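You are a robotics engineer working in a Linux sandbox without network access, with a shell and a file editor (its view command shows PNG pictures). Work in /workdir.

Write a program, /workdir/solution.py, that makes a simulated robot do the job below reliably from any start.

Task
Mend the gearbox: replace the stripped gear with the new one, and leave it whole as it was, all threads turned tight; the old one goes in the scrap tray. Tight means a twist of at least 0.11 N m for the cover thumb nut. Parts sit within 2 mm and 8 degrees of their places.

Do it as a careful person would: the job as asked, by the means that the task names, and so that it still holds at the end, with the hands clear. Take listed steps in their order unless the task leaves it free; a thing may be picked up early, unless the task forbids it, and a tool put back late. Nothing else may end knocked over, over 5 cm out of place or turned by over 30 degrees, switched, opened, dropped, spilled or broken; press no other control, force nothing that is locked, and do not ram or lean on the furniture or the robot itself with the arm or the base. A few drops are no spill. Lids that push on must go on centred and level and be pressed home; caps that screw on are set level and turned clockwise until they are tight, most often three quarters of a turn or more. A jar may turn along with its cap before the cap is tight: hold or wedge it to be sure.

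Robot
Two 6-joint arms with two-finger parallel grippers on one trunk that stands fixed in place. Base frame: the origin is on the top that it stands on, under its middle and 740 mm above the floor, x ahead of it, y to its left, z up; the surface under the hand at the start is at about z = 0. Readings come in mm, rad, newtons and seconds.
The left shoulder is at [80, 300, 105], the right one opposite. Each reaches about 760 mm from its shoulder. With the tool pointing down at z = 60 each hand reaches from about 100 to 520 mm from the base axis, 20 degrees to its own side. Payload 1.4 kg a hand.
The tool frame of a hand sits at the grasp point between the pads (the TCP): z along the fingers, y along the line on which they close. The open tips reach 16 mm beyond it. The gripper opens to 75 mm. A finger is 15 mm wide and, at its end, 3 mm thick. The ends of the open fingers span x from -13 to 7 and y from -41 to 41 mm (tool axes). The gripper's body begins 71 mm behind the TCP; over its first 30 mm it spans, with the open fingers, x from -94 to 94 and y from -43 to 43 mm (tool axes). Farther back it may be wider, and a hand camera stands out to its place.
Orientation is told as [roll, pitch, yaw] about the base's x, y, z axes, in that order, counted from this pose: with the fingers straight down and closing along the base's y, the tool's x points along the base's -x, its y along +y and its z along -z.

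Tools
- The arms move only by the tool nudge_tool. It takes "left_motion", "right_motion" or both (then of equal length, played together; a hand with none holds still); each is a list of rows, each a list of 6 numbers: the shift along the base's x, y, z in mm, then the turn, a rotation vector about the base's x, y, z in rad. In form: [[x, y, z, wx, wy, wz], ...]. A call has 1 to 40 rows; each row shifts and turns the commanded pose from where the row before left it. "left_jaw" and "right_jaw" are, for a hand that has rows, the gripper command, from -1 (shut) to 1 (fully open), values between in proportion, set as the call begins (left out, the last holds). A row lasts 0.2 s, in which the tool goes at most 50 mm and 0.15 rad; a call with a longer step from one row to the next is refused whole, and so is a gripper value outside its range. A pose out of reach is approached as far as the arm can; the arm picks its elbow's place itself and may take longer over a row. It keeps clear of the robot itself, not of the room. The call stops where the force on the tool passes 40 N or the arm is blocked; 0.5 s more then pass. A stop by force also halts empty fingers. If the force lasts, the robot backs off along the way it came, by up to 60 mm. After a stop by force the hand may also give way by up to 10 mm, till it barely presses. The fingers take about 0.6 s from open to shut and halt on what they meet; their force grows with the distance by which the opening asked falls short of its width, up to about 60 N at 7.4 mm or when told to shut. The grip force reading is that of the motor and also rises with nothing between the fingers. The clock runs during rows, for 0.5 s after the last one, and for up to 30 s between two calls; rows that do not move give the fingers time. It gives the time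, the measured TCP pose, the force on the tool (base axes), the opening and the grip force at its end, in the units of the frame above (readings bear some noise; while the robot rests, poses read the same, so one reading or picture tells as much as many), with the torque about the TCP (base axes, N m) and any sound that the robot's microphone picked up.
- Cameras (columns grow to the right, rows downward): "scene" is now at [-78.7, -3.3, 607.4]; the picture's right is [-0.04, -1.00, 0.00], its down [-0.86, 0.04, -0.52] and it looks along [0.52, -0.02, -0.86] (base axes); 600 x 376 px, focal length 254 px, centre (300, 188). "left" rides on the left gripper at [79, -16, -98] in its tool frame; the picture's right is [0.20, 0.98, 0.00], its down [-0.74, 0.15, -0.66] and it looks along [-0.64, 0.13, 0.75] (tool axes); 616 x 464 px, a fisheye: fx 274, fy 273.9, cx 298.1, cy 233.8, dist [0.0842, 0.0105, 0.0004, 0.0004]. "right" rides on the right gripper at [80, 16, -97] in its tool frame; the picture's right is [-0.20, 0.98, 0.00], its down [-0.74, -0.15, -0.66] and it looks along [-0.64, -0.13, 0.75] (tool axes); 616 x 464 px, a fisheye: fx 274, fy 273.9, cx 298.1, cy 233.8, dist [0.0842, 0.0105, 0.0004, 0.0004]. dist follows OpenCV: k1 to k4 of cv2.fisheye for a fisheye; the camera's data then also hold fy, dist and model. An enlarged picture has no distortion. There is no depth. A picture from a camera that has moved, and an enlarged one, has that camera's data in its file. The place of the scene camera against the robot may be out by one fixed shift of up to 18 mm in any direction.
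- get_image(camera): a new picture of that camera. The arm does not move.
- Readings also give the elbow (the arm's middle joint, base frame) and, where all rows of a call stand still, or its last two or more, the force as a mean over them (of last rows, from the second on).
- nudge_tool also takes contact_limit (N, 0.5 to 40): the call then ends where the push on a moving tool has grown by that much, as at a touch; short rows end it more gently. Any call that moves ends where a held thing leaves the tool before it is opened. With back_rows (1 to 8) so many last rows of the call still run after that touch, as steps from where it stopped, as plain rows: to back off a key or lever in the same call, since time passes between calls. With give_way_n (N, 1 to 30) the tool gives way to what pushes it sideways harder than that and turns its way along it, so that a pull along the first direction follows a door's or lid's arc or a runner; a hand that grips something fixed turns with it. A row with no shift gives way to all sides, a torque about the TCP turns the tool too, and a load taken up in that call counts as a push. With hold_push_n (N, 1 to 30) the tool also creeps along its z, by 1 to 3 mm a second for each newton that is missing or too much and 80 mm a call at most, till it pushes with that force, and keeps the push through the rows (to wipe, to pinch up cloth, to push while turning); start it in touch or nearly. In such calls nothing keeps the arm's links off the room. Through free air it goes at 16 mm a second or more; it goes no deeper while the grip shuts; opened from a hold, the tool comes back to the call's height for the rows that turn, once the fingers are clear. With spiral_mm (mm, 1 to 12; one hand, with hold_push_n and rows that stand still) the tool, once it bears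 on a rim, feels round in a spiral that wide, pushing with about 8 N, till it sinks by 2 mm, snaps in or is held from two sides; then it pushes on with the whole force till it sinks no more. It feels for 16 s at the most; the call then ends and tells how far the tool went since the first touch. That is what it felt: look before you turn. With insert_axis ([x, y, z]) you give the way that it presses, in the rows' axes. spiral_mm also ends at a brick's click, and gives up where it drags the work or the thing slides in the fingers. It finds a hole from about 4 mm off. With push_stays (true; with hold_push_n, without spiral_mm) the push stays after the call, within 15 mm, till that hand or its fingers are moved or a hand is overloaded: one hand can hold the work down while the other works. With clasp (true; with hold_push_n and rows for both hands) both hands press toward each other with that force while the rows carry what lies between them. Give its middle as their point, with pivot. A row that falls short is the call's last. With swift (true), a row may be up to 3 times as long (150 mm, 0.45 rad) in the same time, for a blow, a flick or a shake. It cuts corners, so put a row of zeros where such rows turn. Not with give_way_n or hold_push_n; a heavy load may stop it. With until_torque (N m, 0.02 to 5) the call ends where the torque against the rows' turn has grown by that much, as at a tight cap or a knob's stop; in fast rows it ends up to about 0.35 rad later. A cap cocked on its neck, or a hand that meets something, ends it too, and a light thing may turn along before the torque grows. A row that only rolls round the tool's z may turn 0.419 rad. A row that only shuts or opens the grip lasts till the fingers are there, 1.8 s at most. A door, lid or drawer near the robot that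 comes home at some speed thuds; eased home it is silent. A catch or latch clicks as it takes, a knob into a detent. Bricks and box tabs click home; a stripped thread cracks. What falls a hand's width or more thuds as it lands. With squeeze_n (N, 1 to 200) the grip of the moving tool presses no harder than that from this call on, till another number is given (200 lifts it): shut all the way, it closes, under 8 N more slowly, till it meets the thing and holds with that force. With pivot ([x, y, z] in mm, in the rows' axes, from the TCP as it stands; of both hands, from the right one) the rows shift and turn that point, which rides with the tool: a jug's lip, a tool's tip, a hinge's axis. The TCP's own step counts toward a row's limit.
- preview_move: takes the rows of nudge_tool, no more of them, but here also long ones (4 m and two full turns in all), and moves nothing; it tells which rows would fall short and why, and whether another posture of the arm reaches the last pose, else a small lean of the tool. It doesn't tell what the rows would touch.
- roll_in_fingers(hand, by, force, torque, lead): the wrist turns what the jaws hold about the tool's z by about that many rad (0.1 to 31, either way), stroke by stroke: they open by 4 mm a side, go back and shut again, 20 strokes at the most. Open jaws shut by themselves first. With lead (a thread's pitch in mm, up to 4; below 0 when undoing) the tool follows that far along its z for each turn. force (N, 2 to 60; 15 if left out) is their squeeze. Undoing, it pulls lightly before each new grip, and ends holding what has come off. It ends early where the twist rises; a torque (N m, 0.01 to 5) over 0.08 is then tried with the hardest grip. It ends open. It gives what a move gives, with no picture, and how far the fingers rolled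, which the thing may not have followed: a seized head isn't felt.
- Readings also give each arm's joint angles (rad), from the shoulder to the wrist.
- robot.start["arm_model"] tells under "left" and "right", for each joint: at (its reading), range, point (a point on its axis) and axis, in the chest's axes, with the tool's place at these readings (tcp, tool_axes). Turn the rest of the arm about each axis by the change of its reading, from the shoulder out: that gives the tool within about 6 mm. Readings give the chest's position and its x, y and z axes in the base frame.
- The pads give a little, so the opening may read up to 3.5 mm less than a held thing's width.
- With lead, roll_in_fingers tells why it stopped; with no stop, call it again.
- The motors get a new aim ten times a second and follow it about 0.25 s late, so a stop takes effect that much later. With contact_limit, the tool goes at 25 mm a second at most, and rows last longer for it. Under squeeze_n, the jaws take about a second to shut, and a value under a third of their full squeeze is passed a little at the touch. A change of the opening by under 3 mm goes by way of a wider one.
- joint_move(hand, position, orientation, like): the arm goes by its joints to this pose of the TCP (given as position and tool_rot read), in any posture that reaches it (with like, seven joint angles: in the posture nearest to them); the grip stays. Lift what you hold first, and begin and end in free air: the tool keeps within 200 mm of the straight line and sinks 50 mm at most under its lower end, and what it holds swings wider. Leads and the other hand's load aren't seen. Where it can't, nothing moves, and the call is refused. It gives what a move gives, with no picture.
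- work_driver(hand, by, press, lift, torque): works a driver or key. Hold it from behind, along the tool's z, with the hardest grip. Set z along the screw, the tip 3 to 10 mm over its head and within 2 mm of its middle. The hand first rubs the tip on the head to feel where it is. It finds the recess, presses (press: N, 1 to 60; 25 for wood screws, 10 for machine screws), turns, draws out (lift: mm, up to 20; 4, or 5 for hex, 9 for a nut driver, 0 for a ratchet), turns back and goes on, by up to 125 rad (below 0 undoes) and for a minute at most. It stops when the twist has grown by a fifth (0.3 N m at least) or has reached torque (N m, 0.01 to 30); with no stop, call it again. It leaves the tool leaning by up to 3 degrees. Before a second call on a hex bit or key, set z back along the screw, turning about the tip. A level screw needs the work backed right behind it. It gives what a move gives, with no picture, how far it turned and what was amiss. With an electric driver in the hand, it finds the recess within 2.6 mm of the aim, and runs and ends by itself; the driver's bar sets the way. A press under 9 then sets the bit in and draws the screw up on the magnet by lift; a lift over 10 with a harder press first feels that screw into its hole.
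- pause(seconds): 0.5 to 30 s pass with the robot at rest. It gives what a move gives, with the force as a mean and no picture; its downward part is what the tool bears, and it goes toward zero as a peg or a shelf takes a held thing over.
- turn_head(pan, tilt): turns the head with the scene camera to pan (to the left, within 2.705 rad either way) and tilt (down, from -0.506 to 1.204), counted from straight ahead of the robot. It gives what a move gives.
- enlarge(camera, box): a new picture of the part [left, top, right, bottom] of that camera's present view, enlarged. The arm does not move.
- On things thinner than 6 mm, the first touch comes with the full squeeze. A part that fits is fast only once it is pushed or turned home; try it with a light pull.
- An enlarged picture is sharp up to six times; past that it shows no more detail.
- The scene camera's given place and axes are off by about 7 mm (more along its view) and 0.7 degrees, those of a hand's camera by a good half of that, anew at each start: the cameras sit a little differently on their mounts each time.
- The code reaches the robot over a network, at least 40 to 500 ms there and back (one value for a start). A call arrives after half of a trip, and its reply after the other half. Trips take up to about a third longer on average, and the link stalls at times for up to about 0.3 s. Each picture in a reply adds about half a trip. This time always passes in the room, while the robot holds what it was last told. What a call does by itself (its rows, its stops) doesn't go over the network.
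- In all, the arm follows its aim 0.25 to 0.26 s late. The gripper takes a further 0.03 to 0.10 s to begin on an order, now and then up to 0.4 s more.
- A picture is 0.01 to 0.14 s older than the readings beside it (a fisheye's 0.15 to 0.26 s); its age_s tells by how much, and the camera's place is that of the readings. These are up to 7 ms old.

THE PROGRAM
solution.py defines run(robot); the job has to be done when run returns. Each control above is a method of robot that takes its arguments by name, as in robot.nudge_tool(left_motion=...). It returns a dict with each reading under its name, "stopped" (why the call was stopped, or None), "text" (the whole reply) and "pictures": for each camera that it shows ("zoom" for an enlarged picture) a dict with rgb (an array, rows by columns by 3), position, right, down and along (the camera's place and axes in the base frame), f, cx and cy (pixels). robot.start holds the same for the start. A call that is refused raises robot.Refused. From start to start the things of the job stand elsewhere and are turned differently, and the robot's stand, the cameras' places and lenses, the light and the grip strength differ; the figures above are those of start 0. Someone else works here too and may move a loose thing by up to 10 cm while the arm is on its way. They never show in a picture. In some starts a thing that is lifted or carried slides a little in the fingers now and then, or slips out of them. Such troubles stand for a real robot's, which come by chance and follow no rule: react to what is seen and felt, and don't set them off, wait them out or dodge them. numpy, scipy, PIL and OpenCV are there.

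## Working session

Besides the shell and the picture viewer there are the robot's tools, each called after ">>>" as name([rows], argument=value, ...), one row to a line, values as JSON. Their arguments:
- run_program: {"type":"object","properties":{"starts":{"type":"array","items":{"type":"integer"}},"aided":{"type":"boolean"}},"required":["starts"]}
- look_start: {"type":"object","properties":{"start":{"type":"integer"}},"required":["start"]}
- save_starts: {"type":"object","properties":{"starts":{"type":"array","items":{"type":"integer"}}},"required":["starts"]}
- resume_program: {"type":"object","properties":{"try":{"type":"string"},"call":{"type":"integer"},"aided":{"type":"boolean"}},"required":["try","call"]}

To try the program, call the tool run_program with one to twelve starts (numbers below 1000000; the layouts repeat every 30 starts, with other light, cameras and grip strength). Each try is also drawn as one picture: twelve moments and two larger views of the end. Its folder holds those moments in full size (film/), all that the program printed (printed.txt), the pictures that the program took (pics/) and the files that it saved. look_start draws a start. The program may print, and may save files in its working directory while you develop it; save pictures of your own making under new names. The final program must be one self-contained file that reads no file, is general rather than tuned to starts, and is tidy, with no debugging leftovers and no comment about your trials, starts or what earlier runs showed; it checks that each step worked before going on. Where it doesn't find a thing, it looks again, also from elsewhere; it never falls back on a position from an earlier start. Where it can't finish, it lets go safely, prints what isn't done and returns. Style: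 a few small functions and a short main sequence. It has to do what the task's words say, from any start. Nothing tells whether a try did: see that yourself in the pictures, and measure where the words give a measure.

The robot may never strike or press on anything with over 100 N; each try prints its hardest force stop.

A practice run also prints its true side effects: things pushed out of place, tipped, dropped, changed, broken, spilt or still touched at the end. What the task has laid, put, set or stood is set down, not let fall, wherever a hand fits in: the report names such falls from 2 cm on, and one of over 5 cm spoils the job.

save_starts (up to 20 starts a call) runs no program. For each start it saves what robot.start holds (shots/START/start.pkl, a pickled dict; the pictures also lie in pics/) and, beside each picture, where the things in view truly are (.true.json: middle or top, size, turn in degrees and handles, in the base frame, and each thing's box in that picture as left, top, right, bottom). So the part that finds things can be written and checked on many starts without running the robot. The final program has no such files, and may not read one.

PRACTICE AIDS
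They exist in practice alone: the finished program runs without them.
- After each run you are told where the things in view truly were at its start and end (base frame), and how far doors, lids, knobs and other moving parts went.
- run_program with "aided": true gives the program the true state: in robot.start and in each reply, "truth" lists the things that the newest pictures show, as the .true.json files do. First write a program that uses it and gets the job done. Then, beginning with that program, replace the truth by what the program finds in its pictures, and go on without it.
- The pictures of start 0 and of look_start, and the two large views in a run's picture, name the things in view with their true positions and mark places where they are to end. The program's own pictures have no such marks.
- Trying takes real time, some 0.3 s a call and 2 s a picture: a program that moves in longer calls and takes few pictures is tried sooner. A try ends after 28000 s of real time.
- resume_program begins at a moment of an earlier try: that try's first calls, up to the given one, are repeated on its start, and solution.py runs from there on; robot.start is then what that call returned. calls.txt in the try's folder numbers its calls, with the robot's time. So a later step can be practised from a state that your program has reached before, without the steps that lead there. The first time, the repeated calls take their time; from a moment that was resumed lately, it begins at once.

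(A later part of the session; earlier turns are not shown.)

```bash
cd /workdir && cat src/40_arm.py src/50_sight.py
```

```text
# ---------------------------------------------------------------- the arm

JOINTS = [0, 1, 3, 4, 5, 6]
STICK = np.radians([0.25, 0.5, 0.42, 0.35, 0.33, 0.38])     # about how far each joint trails its command
FINE = [1, 3, 4, 5]                             # the shoulder and the wrist
WEIGHT = np.r_[1, 1, 1, LEVER, LEVER, LEVER]
WIDE_VIEW = [150, 20, 450, 290]
OPEN_HAND = hand_points(75)
ALONG = np.pi / 2                               # the hand's yaw at the gearbox: jaws across it


class Trouble(Exception):
    """A step could not be done."""


class Arm:
    """One arm, moved by true poses of its tool in the gearbox's frame.

    The readings are off by centimetres and degrees, so the arm learns its joints' offsets and the
    gearbox's place from pictures of the gearbox, and its camera's place from its own fingertips.
    """

    def __init__(self, robot, hand):
        self.robot, self.hand = robot, hand
        model, chest = robot.start["arm_model"][hand], np.array(robot.start["chest position"])
        self.zero = np.array(model["at"])[JOINTS]
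        self.limits = np.array(model["range"])[JOINTS]
        self.points = np.array(model["point"])[JOINTS] + chest
        self.axes = unit(np.array(model["axis"])[JOINTS])
        self.home = pose(model["tcp"] + chest, Rotation.from_matrix(np.array(model["tool_axes"]).T).as_matrix())
        self.q, self.goal, self.lead, self.stick = self.zero, self.zero, np.zeros(6), STICK
        self.doubt = np.diag([1.0, 0.1]) * STICK[:, None, None] ** 2
        self.load = None                        # the part in the fingers
        self.take(robot.start)
        self.lens = Picture(robot.start["pictures"][hand])
        self.camera, self.camera_fit = inverse(self.read) @ self.lens.read, 0.0
        self.bench, self.offsets, self.rest, self.sightings = np.eye(4), np.zeros(6), np.zeros(6), []
        self.first_bench, self.wall = self.bench, -np.inf

    def chain(self, q):
        """The tool's pose in the base frame at joint angles q, and its Jacobian."""
        T, axes, points = np.eye(4), [], []
        for axis, point, angle in zip(self.axes, self.points, q - self.zero):
            axes.append(T[:3, :3] @ axis)
            points.append(carry(T, point))
            R = turn(axis * angle)
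            T = T @ pose(point - R @ point, R)
        T = T @ self.home
        return T, np.hstack([np.cross(axes, T[:3, 3] - points), axes]).T

    def angles(self, T, q):
        """The joint angles near q that put the tool at T (base frame), and how far they miss it."""
        before = np.inf
        for _ in range(40):
            here, jacobian = self.chain(q)
            miss, jacobian = step_between(here, T) * WEIGHT, jacobian * WEIGHT[:, None]
            if length(miss) < 0.005 or abs(before - length(miss)) < 0.02 * length(miss):
                break
            before = length(miss)
            change = np.linalg.solve(jacobian.T @ jacobian + 10 * np.eye(6), jacobian.T @ miss)
            q = q + change * min(1, 0.4 / np.abs(change).max())
        return q, length(miss)

    def take(self, reply):
        self.reply = reply
        reading = {key: reply[f"{self.hand}_{key}"] for key in ("position", "tool_rot", "joint angles")}
        self.read = pose(reading["position"], Rotation.from_euler("xyz", reading["tool_rot"]).as_matrix() @ DOWN)
        self.q = self.angles(self.read, np.array(reading["joint angles"])[JOINTS])[0]
        self.gap = reply[f"{self.hand}_finger_gap"]
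        self.force = np.array(reply.get(f"{self.hand}_mean force", reply[f"{self.hand}_force"]))
        self.torque = np.array(reply[f"{self.hand}_torque"])

    @property
    def tool(self):
        return inverse(self.bench) @ self.chain(self.q + self.offsets + self.rest)[0]

    @property
    def eye(self):
        return self.tool @ self.camera

    @property
    def carried(self):
        """Where the middle of the held part's underside is."""
        return carry(self.tool, self.load.held[:3, 3])

    @property
    def holds(self):
        return self.gap > self.load.gap - 4

    def aim(self, T):
        """The joint readings at which the tool truly is at T."""
        slip = self.offsets + self.rest
        q = self.angles(self.bench @ T, self.q + slip)[0] - slip
        return np.clip(wrapped(q - self.limits.mean(1)) + self.limits.mean(1), *(self.limits + (0.03, -0.03)).T)

    def margin(self, *poses):
        """How far (rad) the arm stays from its joints' ends, its own foot and the wall; below zero is out of reach."""
        slip, margins = self.offsets + self.rest, []
        for T in poses:
            way = (self.bench @ T)[:2, 3] - self.points[0, :2]
            heading = np.arctan2(way[1], way[0])
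            q, miss = self.angles(self.bench @ T, np.r_[heading, self.zero[1:]])
            q = wrapped(q - slip - self.limits.mean(1)) + self.limits.mean(1)
            margins += [*(q - self.limits[:, 0]), *(self.limits[:, 1] - q), (length(way) - 120) / 300, 1 - 2 * miss]
            margins.append((carry(T, OPEN_HAND)[:, 1].min() - self.wall - 10) / 300)
        return min(margins)

    def sighted(self, tool):
        """Learn from a picture that the tool is at this pose now."""
        self.sightings = [s for s in self.sightings if length(s[0] - self.q) > 0.12][-24:] + [(self.q, tool)]

        def misfit(x):
            bench = self.first_bench @ twist(x[:6])
            misses = [step_between(bench @ T, self.chain(q + x[6:])[0]) / np.repeat([1.0, 0.004], 3) for q, T in self.sightings]
            return np.concatenate(misses + [x / np.r_[25, 25, 4, 0.02, 0.02, 0.1, np.full(6, 0.035)]])

        start = np.r_[np.zeros(6), self.offsets]
        x = least_squares(misfit, start, x_scale=np.r_[WEIGHT[::-1], np.ones(6)], method="lm", max_nfev=40).x
        self.bench, self.offsets = self.first_bench @ twist(x[:6]), x[6:]
        self.rest = self.angles(self.bench @ tool, self.q + self.offsets)[0] - self.q - self.offsets

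    def command(self, way, leads, jaw=None, squeeze=None, pace=30.0, first=0, rest=1, free=True, **options):
        """Move through the joint readings in `way`, the command ahead of each by its lead."""
        start, poses, last = self.q, [self.chain(self.q + self.lead)[0]], self.q
        for q, lead in zip(way, leads):
            pieces = int(abs(q - last)[-1] / 1.5) + 1
            poses += [self.chain(last + (q - last) * (k + 1) / pieces + lead)[0] for k in range(pieces)]
            last = q
        rows = [np.zeros(6)] * first
        for A, B in zip(poses, poses[1:]):
            step = step_between(A, B)
            count = int(max(length(step[:3]) / pace, length(step[3:]) / (0.3 if options.get("swift") else 0.14))) + 1
            rows += [step / count] * count
        rows += [np.zeros(6)] * rest
        if jaw is not None:
            options[f"{self.hand}_jaw"] = float(np.clip(jaw / 37.5 - 1, -1, 1))
        if squeeze is not None:
            options["squeeze_n"] = float(squeeze)
        for row in range(0, len(rows), 40):
            self.take(self.robot.nudge_tool(**{f"{self.hand}_motion": np.array(rows[row:row + 40]).tolist()}, **options))
            if self.reply["stopped"] or any("out of reach" in key for key in self.reply):
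                self.goal, self.lead = self.q, np.zeros(6)
                self.doubt[:, 0, 0] += 4 * STICK ** 2
                break
        else:
            self.goal, self.lead = way[-1], way[-1] + leads[-1] - self.q
            if free:
                self.learn_friction(self.q - start, leads[-1])
        if self.load and not self.holds:
            raise Trouble(f"the {self.load.name} slipped out of the fingers")

    def learn_friction(self, moved, wanted):
        """In free air no joint trails its command by more than its friction, and a moving one by just that.

        A Kalman filter for each joint revises its lead and its friction by this.
        """
        self.doubt += np.diag([1.0, 0.02]) * (0.01 * STICK ** 2 + (0.012 * length(moved)) ** 2)[:, None, None]
        sliding = moved * np.sign(wanted) > 0.002
        sense = np.where(sliding, np.sign(wanted), np.sign(self.lead))
        slope = np.column_stack([np.ones(6), -sense]) * (sliding | (np.abs(self.lead) > self.stick))[:, None]
        share = np.einsum("jab,jb->ja", self.doubt, slope)
        gain = share / (np.sum(share * slope, 1) + 0.09 * STICK ** 2)[:, None]
        lead, stick = (gain * (sense * self.stick - self.lead)[:, None]).T
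        self.lead, self.stick = self.lead + lead, np.clip(self.stick + stick, 0.4 * STICK, 2 * STICK)
        self.doubt -= gain[:, :, None] * share[:, None, :]

    def move(self, *targets, **options):
        """Go through the targets along straight lines, each joint's command ahead by its friction."""
        start = np.where(np.abs(self.goal - self.q) < 0.01, self.goal, self.q)
        way = np.array([start] + [self.aim(T) for T in targets])
        leads = [np.clip(self.q + self.lead - start, -self.stick, self.stick)]
        for needed in np.diff(way, axis=0):
            leads.append(np.clip(leads[-1] + self.stick * needed / 0.001, -self.stick, self.stick))
        self.command(way, [leads[1], *leads[1:]], **options)

    def push(self, goal, least, stuck):
        """Send on the joints that miss their goal by more than `least`, stuck ones harder. Tells which stick."""
        start, needed = self.q, (goal - self.q) * (np.abs(goal - self.q) > least)
        sense = np.sign(needed)
        ahead = np.clip(sense * self.lead + 0.25 * self.stick * stuck, 0.75 * self.stick, 2 * self.stick)
        if needed.any():
            self.command([start + needed], [np.where(sense, sense * ahead, self.lead)], rest=0)
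        return np.abs(self.q - start) < 0.3 * np.abs(needed)

    def settle(self, target, within=0.5, tries=4):
        """Close in on the target by the readings."""
        stuck = False
        for _ in range(tries):
            if length(step_between(self.tool, target) * WEIGHT * (1, 1, 0.6, 0.5, 0.5, 0.3)) < within:
                return
            stuck = self.push(self.aim(target), 0.0006, stuck)

    def creep(self, point, shift, yaw):
        """Shift a point of the tool a little and turn it about the vertical, by the shoulder and the wrist alone."""
        T, jacobian = self.chain(self.q + self.offsets + self.rest)
        slopes = np.vstack([self.bench[:3, :3].T @ (jacobian[:3] + np.cross(jacobian[3:].T, T[:3, :3] @ point).T), jacobian[5]])
        goal, stuck = self.q.copy(), False
        goal[FINE] += np.linalg.solve(slopes[:, FINE], [*shift, yaw])
        for _ in range(3):
            stuck = self.push(goal, (1, 0.003, 1, 0.0012, 0.0012, 0.003), stuck)

    def dip(self, depth):
        """Lower or lift the tool a little by the shoulder alone: that goes straighter than a move of all joints."""
        needed = -depth / self.chain(self.q)[1][2, 1] * np.eye(6)[1]
        lead = np.where(needed, np.sign(needed) * self.stick, self.lead)
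        self.command([self.q, self.q + needed], [lead, lead], pace=2.5, free=False)

    def sink(self, target, step=2.0):
        """Go down in steps to the target. Tells whether something held the tool up before."""
        heights = [self.tool[2, 3]]
        for above in np.arange(heights[0] - target[2, 3] - step, -step, -step):
            self.move(shifted(target, above * Z), free=False, rest=0)
            heights.append(self.tool[2, 3])
            if len(heights) > 2 and heights[-3] - heights[-1] < 0.7 * step and heights[-1] - target[2, 3] - above > step:
                return True
        return False

    def jaws(self, opening, squeeze=None, rest=4):
        self.command([self.goal], [self.q + self.lead - self.goal], jaw=opening, squeeze=squeeze, rest=rest, free=False)

    def picture(self, box=None):
        """A picture from the hand's camera, enlarged to `box` if one is given."""
        if box is None:
            return Picture(self.robot.get_image(camera=self.hand)["pictures"][self.hand])
        return Picture(self.robot.enlarge(camera=self.hand, box=[int(v) for v in box])["pictures"]["zoom"])

    def close_up(self, point, radius):
        """An enlarged picture that shows at least `radius` around a point."""
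        seen = carry(inverse(self.eye), point)
        half = np.clip(1.2 * radius * self.lens.focal[0] / length(seen), 45, 150)
        middle = np.clip(self.lens.pixel(seen), half, self.lens.size - half)
        return self.picture([*(middle - half), *(middle + half)])

    def calibrate(self, picture):
        """Find the camera's place on the hand from the open fingers."""
        rows, reaches = finger_outline(self.gap), np.array([4, 3, 2, 1.2, 0.8, 0.6, 0.5]) * picture.focal[0] / 130
        fits = [fit_outline(picture, inverse(self.camera) @ pose((x, y, 0)), lambda eye: rows, [4] * 3 + [0.004] * 3, reaches)
                for x in (-5, 0, 5) for y in (-4, 4)]
        tool, share = max(fits, key=lambda fit: fit[1])
        if share > max(self.camera_fit, 0.6):
            self.camera, self.camera_fit = inverse(tool), share
        note('calib', round(share, 2), inverse(tool)[:3, 3]) #dbg


def grasp(point, yaw=ALONG, lean=0.0, along=PAD):
    """The tool's pose, fingers down but for the lean, that puts the tool's point `along` at `point`."""
    axes = turn(yaw * Z) @ turn(-lean * Y) @ DOWN
    return pose(np.asarray(point, float) - axes @ along, axes)

# ---------------------------------------------------------------- finding things


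def blobs(mask, least):
    """Centres and areas of the patches of a mask."""
    count, _, stats, centres = cv2.connectedComponentsWithStats(mask.astype(np.uint8))
    return [(centres[i], stats[i, cv2.CC_STAT_AREA]) for i in range(1, count) if stats[i, cv2.CC_STAT_AREA] >= least]


def balance_white(picture):
    """Take the light's tint from the green mat."""
    tint = picture.tint[(picture.tint[..., 0] > 0.1) & (np.abs(picture.tint[..., 1] - 0.1) < 0.3)]
    if len(tint) > 1000:
        Picture.cast = np.median(tint, 0) - (0.26, 0.1)


def on_level(picture, camera, pixel, height):
    """Where the rays through pixels meet the level plane at this height."""
    rays = picture.ray(pixel) @ camera[:3, :3].T
    return camera[:3, 3] + rays * ((height - camera[2, 3]) / np.minimum(rays[..., 2:], -0.02))


def find_gearbox(picture, camera, hidden=None):
    """Find the closed gearbox by its two nuts. Returns its pose in the camera's frame and the fit's quality."""
    best, spots = (None, 0.0), [on_level(picture, camera, centre, 90) for centre, _ in blobs(picture.coloured("brass"), 12)]
    for a in spots:
        for b in spots:
            span = b - a
            if not 60 < length(span) < 115 or span[1] < 0.7 * length(span):
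                continue
            middle = camera[:3, 3] + ((a + b) / 2 - camera[:3, 3]) * 84 / length(span)
            between = picture.pixel(carry(inverse(camera), a + np.outer([0.5, 0.6, 0.7], span) - 8 * Z))
            if picture.sample(between).mean() > 120:
                continue
            for tilt in [(x, y, 0) for x in (-0.07, 0, 0.07) for y in (-0.07, 0, 0.07)]:
                T = inverse(camera) @ pose(middle, turn(Z * np.arctan2(-span[0], span[1])) @ turn(tilt)) @ pose(-91 * Z)
                fit = fit_outline(picture, T, gearbox_outline, [9, 9, 6, 0.08, 0.08, 0.05], (14, 10, 6, 4, 2.5, 2, 1.5), hidden)
                best = max(best, fit, key=lambda f: f[1])
    return best


def colour_of(part, picture):
    """The pixels that could show this part."""
    if part.colour == "brass":
        return picture.coloured("brass") | picture.coloured("glare")
    return picture.coloured("other") & ~picture.coloured("brass") & ~picture.coloured("red")


def stances(part, point):
    """The poses in which a part could rest, on level ground, with its middle over this point of it."""
    for tilt in np.radians(part.rests):
        for yaw in [0] if part.round and abs(np.sin(tilt)) < 0.1 else np.arange(12) * np.pi / 6:
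            axes = turn(yaw * Z) @ turn(tilt * Y)
            body = part.body @ axes.T
            yield pose(np.r_[point[:2] - (body.min(0) + body.max(0))[:2] / 2, point[2] - body[:, 2].min()], axes)


def match(part, picture, camera, guess, spread, hidden):
    """Fit a part that lies near `guess` to a picture. Returns its pose and the misfit."""
    colour = binary_opening(colour_of(part, picture) & ~hidden, np.ones((3, 3)))
    per_mm = picture.focal[0] / length(guess[:3, 3] - camera[:3, 3])
    for reach in (12, 8, 5):
        expected = picture.covered_by(inverse(camera) @ guess, part.hull)
        mask = colour & picture.covered_by(inverse(camera) @ guess, part.hull, grown=reach * per_mm)
        if min(mask.sum(), (expected & ~hidden).sum()) < 0.2 * expected.sum() + 1:
            return guess, np.inf
        height = carry(guess, part.hull.mean(0))[2]
        here, there = (on_level(picture, camera, np.argwhere(m).mean(0)[::-1], height) for m in (expected & ~hidden, mask))
        guess = shifted(guess, there - here)
    T, misfit = fit_hull(picture, camera, mask, guess, part.hull, spread, hidden)
    if part.mark and tilt_of(T) < 0.3:
        shift, likeness = find_mark(picture, inverse(camera) @ T, part.mark, 5)
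        return T @ pose(shift * (likeness > 0.7)), misfit / 2 + max(0.85 - likeness, 0)
    return T, misfit


class Chart:
    """What the hand's camera has seen of the bench, cell by cell."""

    CELL, HALF = 4.0, 100
    cells = CELL * np.stack(np.meshgrid(*[np.arange(-HALF, HALF)] * 2, [0], indexing="ij"), -1)[:, :, 0]

    def __init__(self):
        self.seen, self.free, self.red = np.zeros((3, *self.cells.shape[:2]), bool)

    def index(self, points):
        return tuple(np.clip(np.round(points[..., :2] / self.CELL) + self.HALF, 0, 2 * self.HALF - 1).astype(int).T)

    def enter(self, picture, camera, hidden, known):
        """Enter a picture; `known` masks parts that are kept track of elsewhere."""
        for layer, mask, height in [(self.seen, ~hidden, 0), (self.free, picture.coloured("mat") | known, 0),
                                    (self.red, picture.coloured("red"), 11)]:
            points = carry(inverse(camera), self.cells + height * Z)
            pixels = picture.pixel(points)
            shown = picture.holds(pixels) & (picture.sample(pixels, hidden) == 0) & (length(points) < 460)
            layer[shown] = picture.sample(pixels, mask)[shown] > 0.5

    def heights(self, covered, parts):
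        """How high things may stand: broad ones, such as the leaflet, are taken to rise toward their middle."""
        depth = self.CELL * distance_transform_edt(self.seen & ~self.free)
        heights = np.where(self.free, 0, np.clip(1.4 * depth, 28, 260))
        for half_x, half_y, height in gearbox_blocks(covered):
            heights[np.all(np.abs(self.cells[..., :2]) <= (half_x + 2, half_y + 2), -1)] = height
        for part in parts:
            body = carry(part.place, part.body)
            outline = cv2.convexHull(np.column_stack(self.index(body)[::-1]).astype(np.int32))
            cv2.fillConvexPoly(heights, outline, body[:, 2].max())
        return heights

    def clearance(self, heights, points):
        """How far the points stay above whatever stands under them."""
        under = heights[self.index(points)]
        return np.where(under > 0, points[:, 2] - under, np.inf).min()

    def edge(self):
        """How far the bench is known to reach to the right; a wall may stand there."""
        return self.cells[0, self.free.sum(0) > 8, 1].min(initial=0)

    def tray(self):
        """The middle of the red tray, or None."""
        depth = self.CELL * distance_transform_edt(binary_fill_holes(self.red))
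        middles = self.cells[depth > max(depth.max() - 5, 30)]
        return middles.mean(0) if len(middles) and np.ptp(middles, axis=0).max() < 60 else None
```

```bash
cd /workdir && cat src/60_bench.py
```

```text
# ---------------------------------------------------------------- the work on the bench

CRUISE = 112.0                                  # the height of the fingertips on the way
LEANS = np.radians([-31, -20, -10, 0, 12, 24, 36])      # any farther, and the hand would touch the bench
STATIONS = [(0, 140), (0, -150), (-120, 20), (120, 0), (90, 220), (-110, 190), (-130, -170), (110, -190), (0, -270), (0, 290)]


class Bench:
    """The arm together with what it knows of the gearbox, the loose parts and the room around them."""

    def __init__(self, robot):
        self.arm, self.chart = Arm(robot, "right"), Chart()
        self.nuts, self.cover, self.output = [thumb_nut(stud) for stud in STUDS], gear_cover(), output_gear()
        self.old, self.new = middle_gear("stripped gear", "other", True), middle_gear("new gear", "brass", False)

    def loose_parts(self, but=None):
        parts = (*self.nuts, self.cover, self.output, self.old, self.new)
        return [part for part in parts if part.place is not None and part is not but]

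    def heights(self, but=None):
        return self.chart.heights(self.cover.fitted, self.loose_parts(but))

    def clearance(self, heights, T, opening):
        return self.chart.clearance(heights, carry(T, hand_points(opening)))

    def rise(self):
        """Go straight up to the height for travelling, slowly at first."""
        start = self.arm.tool
        height = max(CRUISE - carry(start, PAD)[2], 10)
        self.arm.move(*[shifted(start, h * Z) for h in (5, 12, 22, 36) if h < height], shifted(start, height * Z))

    def travel(self, target, **options):
        """Go up, across and down to the target, turning well away from the wall. Tells whether the tool got there."""
        arm = self.arm
        ups = [shifted(T, max(CRUISE - carry(T, PAD)[2], 0) * Z) for T in (arm.tool, target)]
        turning = length(step_between(*ups)[3:])
        if turning < 0.2 and length(carry(arm.tool, PAD)[:2] - carry(target, PAD)[:2]) < 8:
            ups = []
        elif turning > 0.5:
            ups[1:1] = [shifted(T, (arm.wall + 140 - T[1, 3]) * Y) for T in ups if T[1, 3] < arm.wall + 140]
        arm.move(*ups, shifted(target, 4 * Z), target, **options)
        if not arm.reply["stopped"]:
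            arm.settle(target, 4, 2)
        return length(arm.tool[:3, 3] - target[:3, 3]) < 8

    def reach(self, target, **options):
        if not self.travel(target, **options):
            raise Trouble("the arm did not get where it was sent")

    def hidden(self, picture, by_gearbox=False):
        """The pixels that show the hand and what it holds, and the gearbox if that is asked for."""
        arm = self.arm
        mask = finger_mask(picture, inverse(arm.camera), arm.gap)
        if arm.load:
            mask |= picture.covered_by(inverse(arm.camera) @ arm.load.held, arm.load.body, grown=picture.focal[0] / 50)
        if by_gearbox:
            blocks = [corners(x, y, 0, z) for x, y, z in gearbox_blocks(self.cover.fitted)]
            mask |= picture.covered_by(inverse(arm.eye), *blocks, grown=picture.focal[0] / 130)
        return mask

    # ------------------------------------------------------------ looking

    def find_gearbox(self):
        """Find the gearbox, and from then on work in its frame."""
        arm = self.arm
        arm.robot.nudge_tool(left_motion=[[-30, 15, 12, 0, 0, 0]] * 4)
        arm.move(shifted(arm.tool, 25 * Z), jaw=75)
        for station in [(290, -270), (290, -180), (210, -250), (350, -330), (220, -100), (250, -380)]:
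            for attempt in range(3):
                arm.move(grasp((*station, 128)))
                picture = arm.picture(WIDE_VIEW)
                balance_white(picture)
                arm.calibrate(picture)
                T, share = find_gearbox(picture, arm.eye, self.hidden(picture))
                note('lock', station, round(share, 2), Picture.cast) #dbg
                if share < 0.3:
                    break
                found = arm.eye @ T
                station = found[:2, 3] - (0, 90)
                if attempt and share > 0.5 and arm.camera_fit:
                    arm.first_bench = pose(found[:3, 3] * (1, 1, 0), turn(yaw_of(found) * Z))
                    arm.sighted(inverse(arm.camera @ T))
                    return self.look_round()
        raise Trouble("the gearbox was not found")

    def look_round(self):
        """Chart the bench around the gearbox."""
        self.survey()
        for yaw in (0.3, ALONG):
            self.travel(grasp(CRUISE * Z, yaw))
            self.look()
            self.survey()

    def look(self):
        """Correct the tool's pose by a picture of the gearbox under it."""
        arm = self.arm
        picture = arm.picture(WIDE_VIEW)
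        hidden, best = self.hidden(picture), (None, 0.0)
        for reaches in [(10, 6, 4, 2.5, 2, 1.5), (24, 16, 10, 6, 4, 2.5, 2, 1.5)]:
            fit = fit_outline(picture, inverse(arm.eye), lambda eye: gearbox_outline(eye, self.cover.fitted),
                              np.repeat([0.3, 0.0015], 3) * reaches[0], reaches, hidden)
            best = max(best, fit, key=lambda f: f[1])
            if best[1] > 0.6:
                break
        before = arm.tool #dbg
        if best[1] > 0.4:
            arm.sighted(inverse(arm.camera @ best[0]))
        note('look', round(best[1], 2), deg(step_between(before, arm.tool))) #dbg
        return best[1] > 0.4

    def survey(self, picture=None):
        """Enter the present view in the chart."""
        arm = self.arm
        picture = picture or arm.picture()
        known = picture.covered_by(inverse(arm.eye), *[carry(p.place, p.body) for p in self.loose_parts()], grown=4)
        self.chart.enter(picture, arm.eye, self.hidden(picture, True), known)
        arm.wall = self.chart.edge()
        return picture

    def viewpoints(self, point):
        """Poses of the tool from which the camera sees a point of the bench at about 45 degrees."""
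        point, heights = np.r_[point[:2], 0], self.heights()
        for lean, yaw in product(np.radians([0, 20]), np.radians([90, 45, 0, 135, -45, 180, -90])):
            T = grasp(point + turn(yaw * Z) @ (-125, 0, CRUISE), yaw, lean)
            blocked = behind_box(point[None], (T @ self.arm.camera)[:3, 3], np.array([-32, -62, 30]), np.array([32, 62, 100]))
            if not blocked[0] and self.clearance(heights, T, 75) > 10 and self.arm.margin(T) > 0.03:
                yield T

    def views(self, point, *choice):
        """Go to a choice of the viewpoints of a point, and yield a picture from each."""
        for T in islice(self.viewpoints(point), *choice):
            if self.travel(T, jaw=None if self.arm.load else 75):
                yield self.survey()

    def sweep(self, first):
        """Look at the bench around `first`, then all over it, and then once more from other sides."""
        points = ([] if first is None else [first]) + STATIONS
        for side in (0, 1):
            for point in points:
                yield from self.views(point, side, side + 1)

    def candidates(self, part, picture):
        """The points of the bench at which something of the part's colour and size shows."""
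        eye, hidden, points = self.arm.eye, self.hidden(picture, True), []
        mask = colour_of(part, picture) & ~hidden
        for pixel, area in blobs(cv2.dilate(mask.astype(np.uint8), np.ones((3, 3))), 30):
            point = on_level(picture, eye, pixel, part.hull[:, 2].mean())
            size = np.sqrt(area / np.pi) * length(point - eye[:3, 3]) / picture.focal[0] / part.radius
            around = picture.pixel(carry(inverse(eye), circle(point, 1.5 * part.radius + 8, DARK)[:, :3]))
            on_mat = picture.sample(around, picture.coloured("mat") | picture.coloured("red") | hidden).mean() > 0.55
            taken = any(length(other.place[:2, 3] - point[:2]) < other.radius + 4 and other.colour == part.colour
                        for other in self.loose_parts(part) if other.round)
            if 0.45 < size < 1.7 and on_mat and not taken and length(point - eye[:3, 3]) < 480:
                points.append(point * (1, 1, 0))
        return points

    def identify(self, part, point):
        """Fit the part, in every way that it can lie, to a close-up of a point. Returns its pose and the misfit."""
        picture = self.arm.close_up(point + 7 * Z, part.radius + 20)
        eye, hidden = self.arm.eye, self.hidden(picture, point[2] < DECK)
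        fits = [match(part, picture, eye, guess, (6, 6, 4, 0.05, 0.05, 0.3), hidden) for guess in stances(part, point)]
        place, misfit = min(fits, key=lambda fit: fit[1]) #dbg
        note('identify', part.name, place[:3, 3], np.degrees(tilt_of(place)).round(), round(misfit, 2), np.sort([f[1] for f in fits])[1:4], truth(self, part)) #dbg
        return min(fits, key=lambda fit: fit[1])

    def inspect(self, part, point):
        """See from the side whether the part lies near this point, and how."""
        for wide in self.views(point, 2):
            for found in [p for p in self.candidates(part, wide) if length((p - point)[:2]) < 30]:
                place, misfit = self.identify(part, found)
                if misfit < 0.45:
                    part.place = place
                    self.survey(wide)
                    return True
        return False

    def on_cover(self, nut):
        """See whether a loose nut lies on the cover."""
        self.reach(grasp(CRUISE * Z), jaw=75)
        self.look()
        fits = [self.identify(nut, np.array([0, y, COVER_TOP])) for y in (-33, -11, 11, 33)]
        for place, misfit in sorted(fits, key=lambda fit: fit[1]):
            if misfit < 0.6 and all(length(carry(place, 7 * Z)[:2] - other.seat[:2]) > 10 for other in self.nuts if other.fitted):
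                nut.place = place
                return True
        return False

    def search(self, part):
        """Search for a part, first near where it was. Tells whether it was found."""
        near = part.seen if part.place is None else part.place[:3, 3]
        part.place, part.seen, tried = None, near, []
        if part in self.nuts and self.cover.fitted and near is not None and near[2] > DECK and self.on_cover(part):
            return True
        if near is not None and self.inspect(part, near):
            return True
        for picture in self.sweep(near):
            points = [p for p in self.candidates(part, picture) if all(length(p - other) > 15 for other in tried)]
            for misfit, point in sorted([(self.identify(part, p)[1], p) for p in points], key=lambda fit: fit[0]):
                if misfit < 1.0:
                    tried.append(point)
                    if self.inspect(part, point):
                        return True
        return False

    def find(self, part):
        if not self.search(part):
            raise Trouble(f"the {part.name} was not found")

    def sits(self, part):
        """Look whether the part is in its place on the gearbox."""
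        arm = self.arm
        self.reach(grasp(part.seat * (1, 1, 0) + CRUISE * Z), jaw=75)
        self.look()
        picture = arm.close_up(part.seat + part.hull.mean(0), 25)
        note('SITS?', part.name, truth(self, part)) #dbg
        if part.colour == "brass":
            place, misfit = match(part, picture, arm.eye, pose(part.seat), (1, 1, 3, 0.02, 0.02, 0.1), self.hidden(picture))
            note('sits', place[:3, 3] - part.seat, misfit) #dbg
            return misfit < 0.7 and length((place[:3, 3] - part.seat) * (1, 1, 0.3)) < 3
        if not part.mark:
            return not self.search(part)
        shift, likeness = find_mark(picture, inverse(arm.eye) @ pose(part.seat), part.mark, 4)
        note('sits', shift, likeness) #dbg
        return likeness > 0.6 and length(shift) < 2

    def gauge(self):
        """Measure where the part sits between the fingers."""
        arm, part = self.arm, self.arm.load
        picture = arm.close_up(carry(arm.tool @ part.held, part.hull.mean(0)), 22) if part.round else arm.picture(WIDE_VIEW)
        seen, hidden = inverse(arm.camera) @ part.held, finger_mask(picture, inverse(arm.camera), arm.gap)
        before = part.held #dbg
        if not part.round:
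            seen, share = fit_outline(picture, seen, cover_outline, (3, 1, 3, 0.05, 0.01, 0.01), (10, 7, 4, 2.5, 1.5, 1.5), hidden)
            part.held = arm.camera @ seen if share > 0.6 else part.held
            likeness = share #dbg
        elif part.mark:
            shift, likeness = find_mark(picture, seen, part.mark, 6)
            part.held = part.held @ pose(shift * (likeness > 0.7))
        else:
            near = picture.covered_by(seen, part.hull, grown=picture.focal[0] / 30)
            mask = binary_opening(picture.coloured(part.colour) & near & ~hidden, np.ones((3, 3)))
            held, misfit = fit_hull(picture, arm.camera, mask, part.held, part.hull, (3, 1, 0.3, 0.005, 0.02, 0.001), hidden)
            part.held = held if misfit < 0.8 else part.held
            likeness = misfit #dbg
        note('gauge', part.held[:3, 3], 'by', deg(step_between(before, part.held)), round(likeness, 2), 'at', arm.carried, truth(self, part)) #dbg

    # ------------------------------------------------------------ picking up and setting down

    def grip_on(self, part, yaw, lean):
        """The tool's pose on a part that lies on the bench, the width there and the height of what is under the tips."""
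        if tilt_of(part.place) < 0.4:
            return grasp(carry(part.place, (part.neck + 4) * Z), yaw, lean, PAD - 4 * Z), part.width, part.place[2, 3] + part.ledge
        floor = carry(part.place, part.body)[:, 2].min()
        return grasp(carry(part.place, part.waist[0] * Z), yaw, lean, PAD - 4.5 * Z), part.waist[1], floor

    def choose_grip(self, part):
        """The yaw and lean of the best grip: clear, within reach, and such that the part can be set down upright."""
        axis, heights, choices = part.place[:3, 2], self.heights(part), []
        if not part.round:
            yaws = [yaw_of(part.place) + ALONG]
        elif length(axis[:2]) > 0.4:
            yaws = np.arctan2(axis[1], axis[0]) + np.array([0, np.pi])
        else:
            yaws = np.arange(24) * np.pi / 12
        for yaw, lean in product(yaws, LEANS):
            T, width, _ = self.grip_on(part, yaw, lean)
            askew = abs(righting_lean(inverse(T) @ part.place)) if tilt_of(part.place) > 0.4 else 0.2 * abs(lean)
            cramped = max(6 - self.clearance(heights, T, width + 11), 0)
            choices.append((20 * askew + cramped + (lean != 0) + 0.1 * abs(wrapped(yaw - ALONG)), yaw, lean, T))
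        best, least = None, np.inf
        for cost, yaw, lean, T in sorted(choices, key=lambda choice: choice[0]):
            margin = self.arm.margin(T, shifted(T, 40 * Z)) if cost < least else 0
            if margin > 0.05 and cost + 15 * max(0.3 - margin, 0) < least:
                best, least = (yaw, lean), cost + 15 * max(0.3 - margin, 0)
                info = margin, self.clearance(heights, T, width + 11) #dbg
        if best is None:
            raise Trouble(f"the {part.name} is out of reach")
        note('grip', round(least, 1), np.degrees(best), np.array(info)) #dbg
        return best

    def close_on(self, part, place, width):
        """Shut the fingers on a part at this place."""
        arm = self.arm
        arm.jaws(0, 20 if part.round else 30, rest=2)
        note('closed', arm.gap, width) #dbg
        if abs(arm.gap - width) > 2.5:
            arm.jaws(width + 11)
            part.place, part.seen = None, place[:3, 3]
            raise Trouble(f"the fingers missed the {part.name}")
        held = inverse(arm.tool) @ place
        part.held, part.gap, part.place, arm.load = shifted(held, -held[1, 3] * Y), arm.gap, None, part

    def hover(self, part, yaw, lean):
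        """Go over a part and correct its place by a close look. Tells whether it is there."""
        arm = self.arm
        T, width, _ = self.grip_on(part, yaw, lean)
        self.reach(shifted(T, (carry(part.place, part.body)[:, 2].max() + 24 - carry(T, PAD)[2]) * Z), jaw=max(width + 11, 45))
        picture = arm.close_up(carry(part.place, part.hull.mean(0)), part.radius + 15)
        place, misfit = match(part, picture, arm.eye, part.place, (5, 5, 1, 0.02, 0.02, 0.1),
                              self.hidden(picture, part.place[2, 3] < DECK))
        note('hover', part.name, place[:3, 3], 'by', deg(step_between(part.place, place)), round(misfit, 2), truth(self, part)) #dbg
        if misfit < 0.7:
            part.place = place if tilt_of(place) > 0.4 else pose(place[:3, 3], turn(yaw_of(place) * Z))
        return misfit < 0.7

    def pick(self, part):
        """Take a part from the bench, however it lies. The fingertips feel for its height."""
        arm = self.arm
        if part.place is None:
            self.find(part)
        for again in (True, True, False):
            yaw, lean = self.choose_grip(part)
            if self.hover(part, yaw, lean):
                break
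            if not again:
                raise Trouble(f"the {part.name} was not where it had been seen")
            self.find(part)
        yaw = yaw if part.round else yaw_of(part.place) + ALONG
        eye, (T, width, floor) = arm.eye[:3, 3], self.grip_on(part, yaw, lean)
        touch = shifted(T, (floor - carry(T, hand_points(0))[:, 2].min()) * Z)
        arm.move(shifted(touch, (part.body[:, 2].max() + 8) * Z), jaw=width + 11)
        arm.settle(shifted(touch, (part.body[:, 2].max() + 5) * Z), 1.0, 2)
        arm.move(shifted(touch, 3 * Z), pace=8)
        felt = arm.sink(shifted(touch, -14 * Z))
        higher = arm.tool[2, 3] - touch[2, 3]
        note('touch', felt, round(higher, 2), arm.force) #dbg
        if not felt or higher > 7:
            part.place, part.seen = None, part.place[:3, 3]
            raise Trouble(f"the fingertips did not find the bench beside the {part.name}")
        sight = part.place[:3, 3] - eye
        part.place = shifted(part.place, sight * higher / sight[2])
        T = self.grip_on(part, yaw, lean)[0]
        arm.move(shifted(T, max(arm.tool[2, 3] + 1 - T[2, 3], 0) * Z))
        self.close_on(part, part.place, width)
        arm.move(shifted(arm.tool, 25 * Z), pace=8)

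    def fetch(self, part):
        """Take a part so that it stands upright in the upright hand, setting it down in between if need be."""
        for _ in range(5):
            if self.arm.load is part and abs(righting_lean(part.held)) < 0.15:
                return
            if self.arm.load is part:
                self.park(part)
            self.pick(part)
        raise Trouble(f"the {part.name} could not be stood upright")

    def release_at(self, part, point, yaw):
        """The tool's pose that sets the held part down over a point, as upright as the hand can."""
        T = grasp(point, yaw, np.clip(righting_lean(part.held), LEANS[0], LEANS[-1]), part.held[:3, 3])
        lowest = min(carry(T @ part.held, part.body)[:, 2].min(), carry(T, hand_points(0))[:, 2].min())
        return shifted(T, (point[2] - lowest) * Z)

    def park(self, part):
        """Set the held part down on a free spot near the gearbox."""
        arm, heights = self.arm, self.heights()
        room = self.chart.CELL * distance_transform_edt(heights == 0)
        spots = self.chart.cells[::2, ::2][room[::2, ::2] > part.radius + (26 if part.round else 16)]
        for yaw in np.radians([90, 45, 0, -45, 135]):
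            for spot in sorted(spots, key=lambda s: length(s * (1, 0.8, 0) + (15, 10, 0)))[:400]:
                T = self.release_at(part, spot, yaw)
                if self.clearance(heights, T, 45) > 8 and arm.margin(T, shifted(T, 60 * Z), grasp(spot + 40 * Z)) > 0.17:
                    return self.set_down(part, T)
        raise Trouble(f"there is no room for the {part.name}")

    def set_down(self, part, T):
        """Lower the held part until it stands, and let go."""
        arm = self.arm
        self.reach(shifted(T, 7 * Z))
        felt = arm.sink(shifted(T, -16 * Z), 2.5)
        note('set down', part.name, felt, (arm.tool @ part.held)[:3, 3], arm.force) #dbg
        place = arm.tool @ part.held
        stands = tilt_of(place) < 0.4 and abs(arm.tool[2, 3] - T[2, 3]) < 6
        part.place, part.seen = pose(place[:3, 3], turn(yaw_of(place) * Z)) if stands else None, place[:3, 3]
        self.let_go()

    def let_go(self):
        """Open the fingers a little and draw them straight up."""
        arm = self.arm
        arm.load = None
        arm.move(arm.tool, jaw=arm.gap + 11, rest=3, free=False)
        self.rise()


def righting_lean(held):
    """The lean of the tool at which a part, held like this, stands upright."""
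    return -np.arctan2(held[0, 2], -held[2, 2])
```

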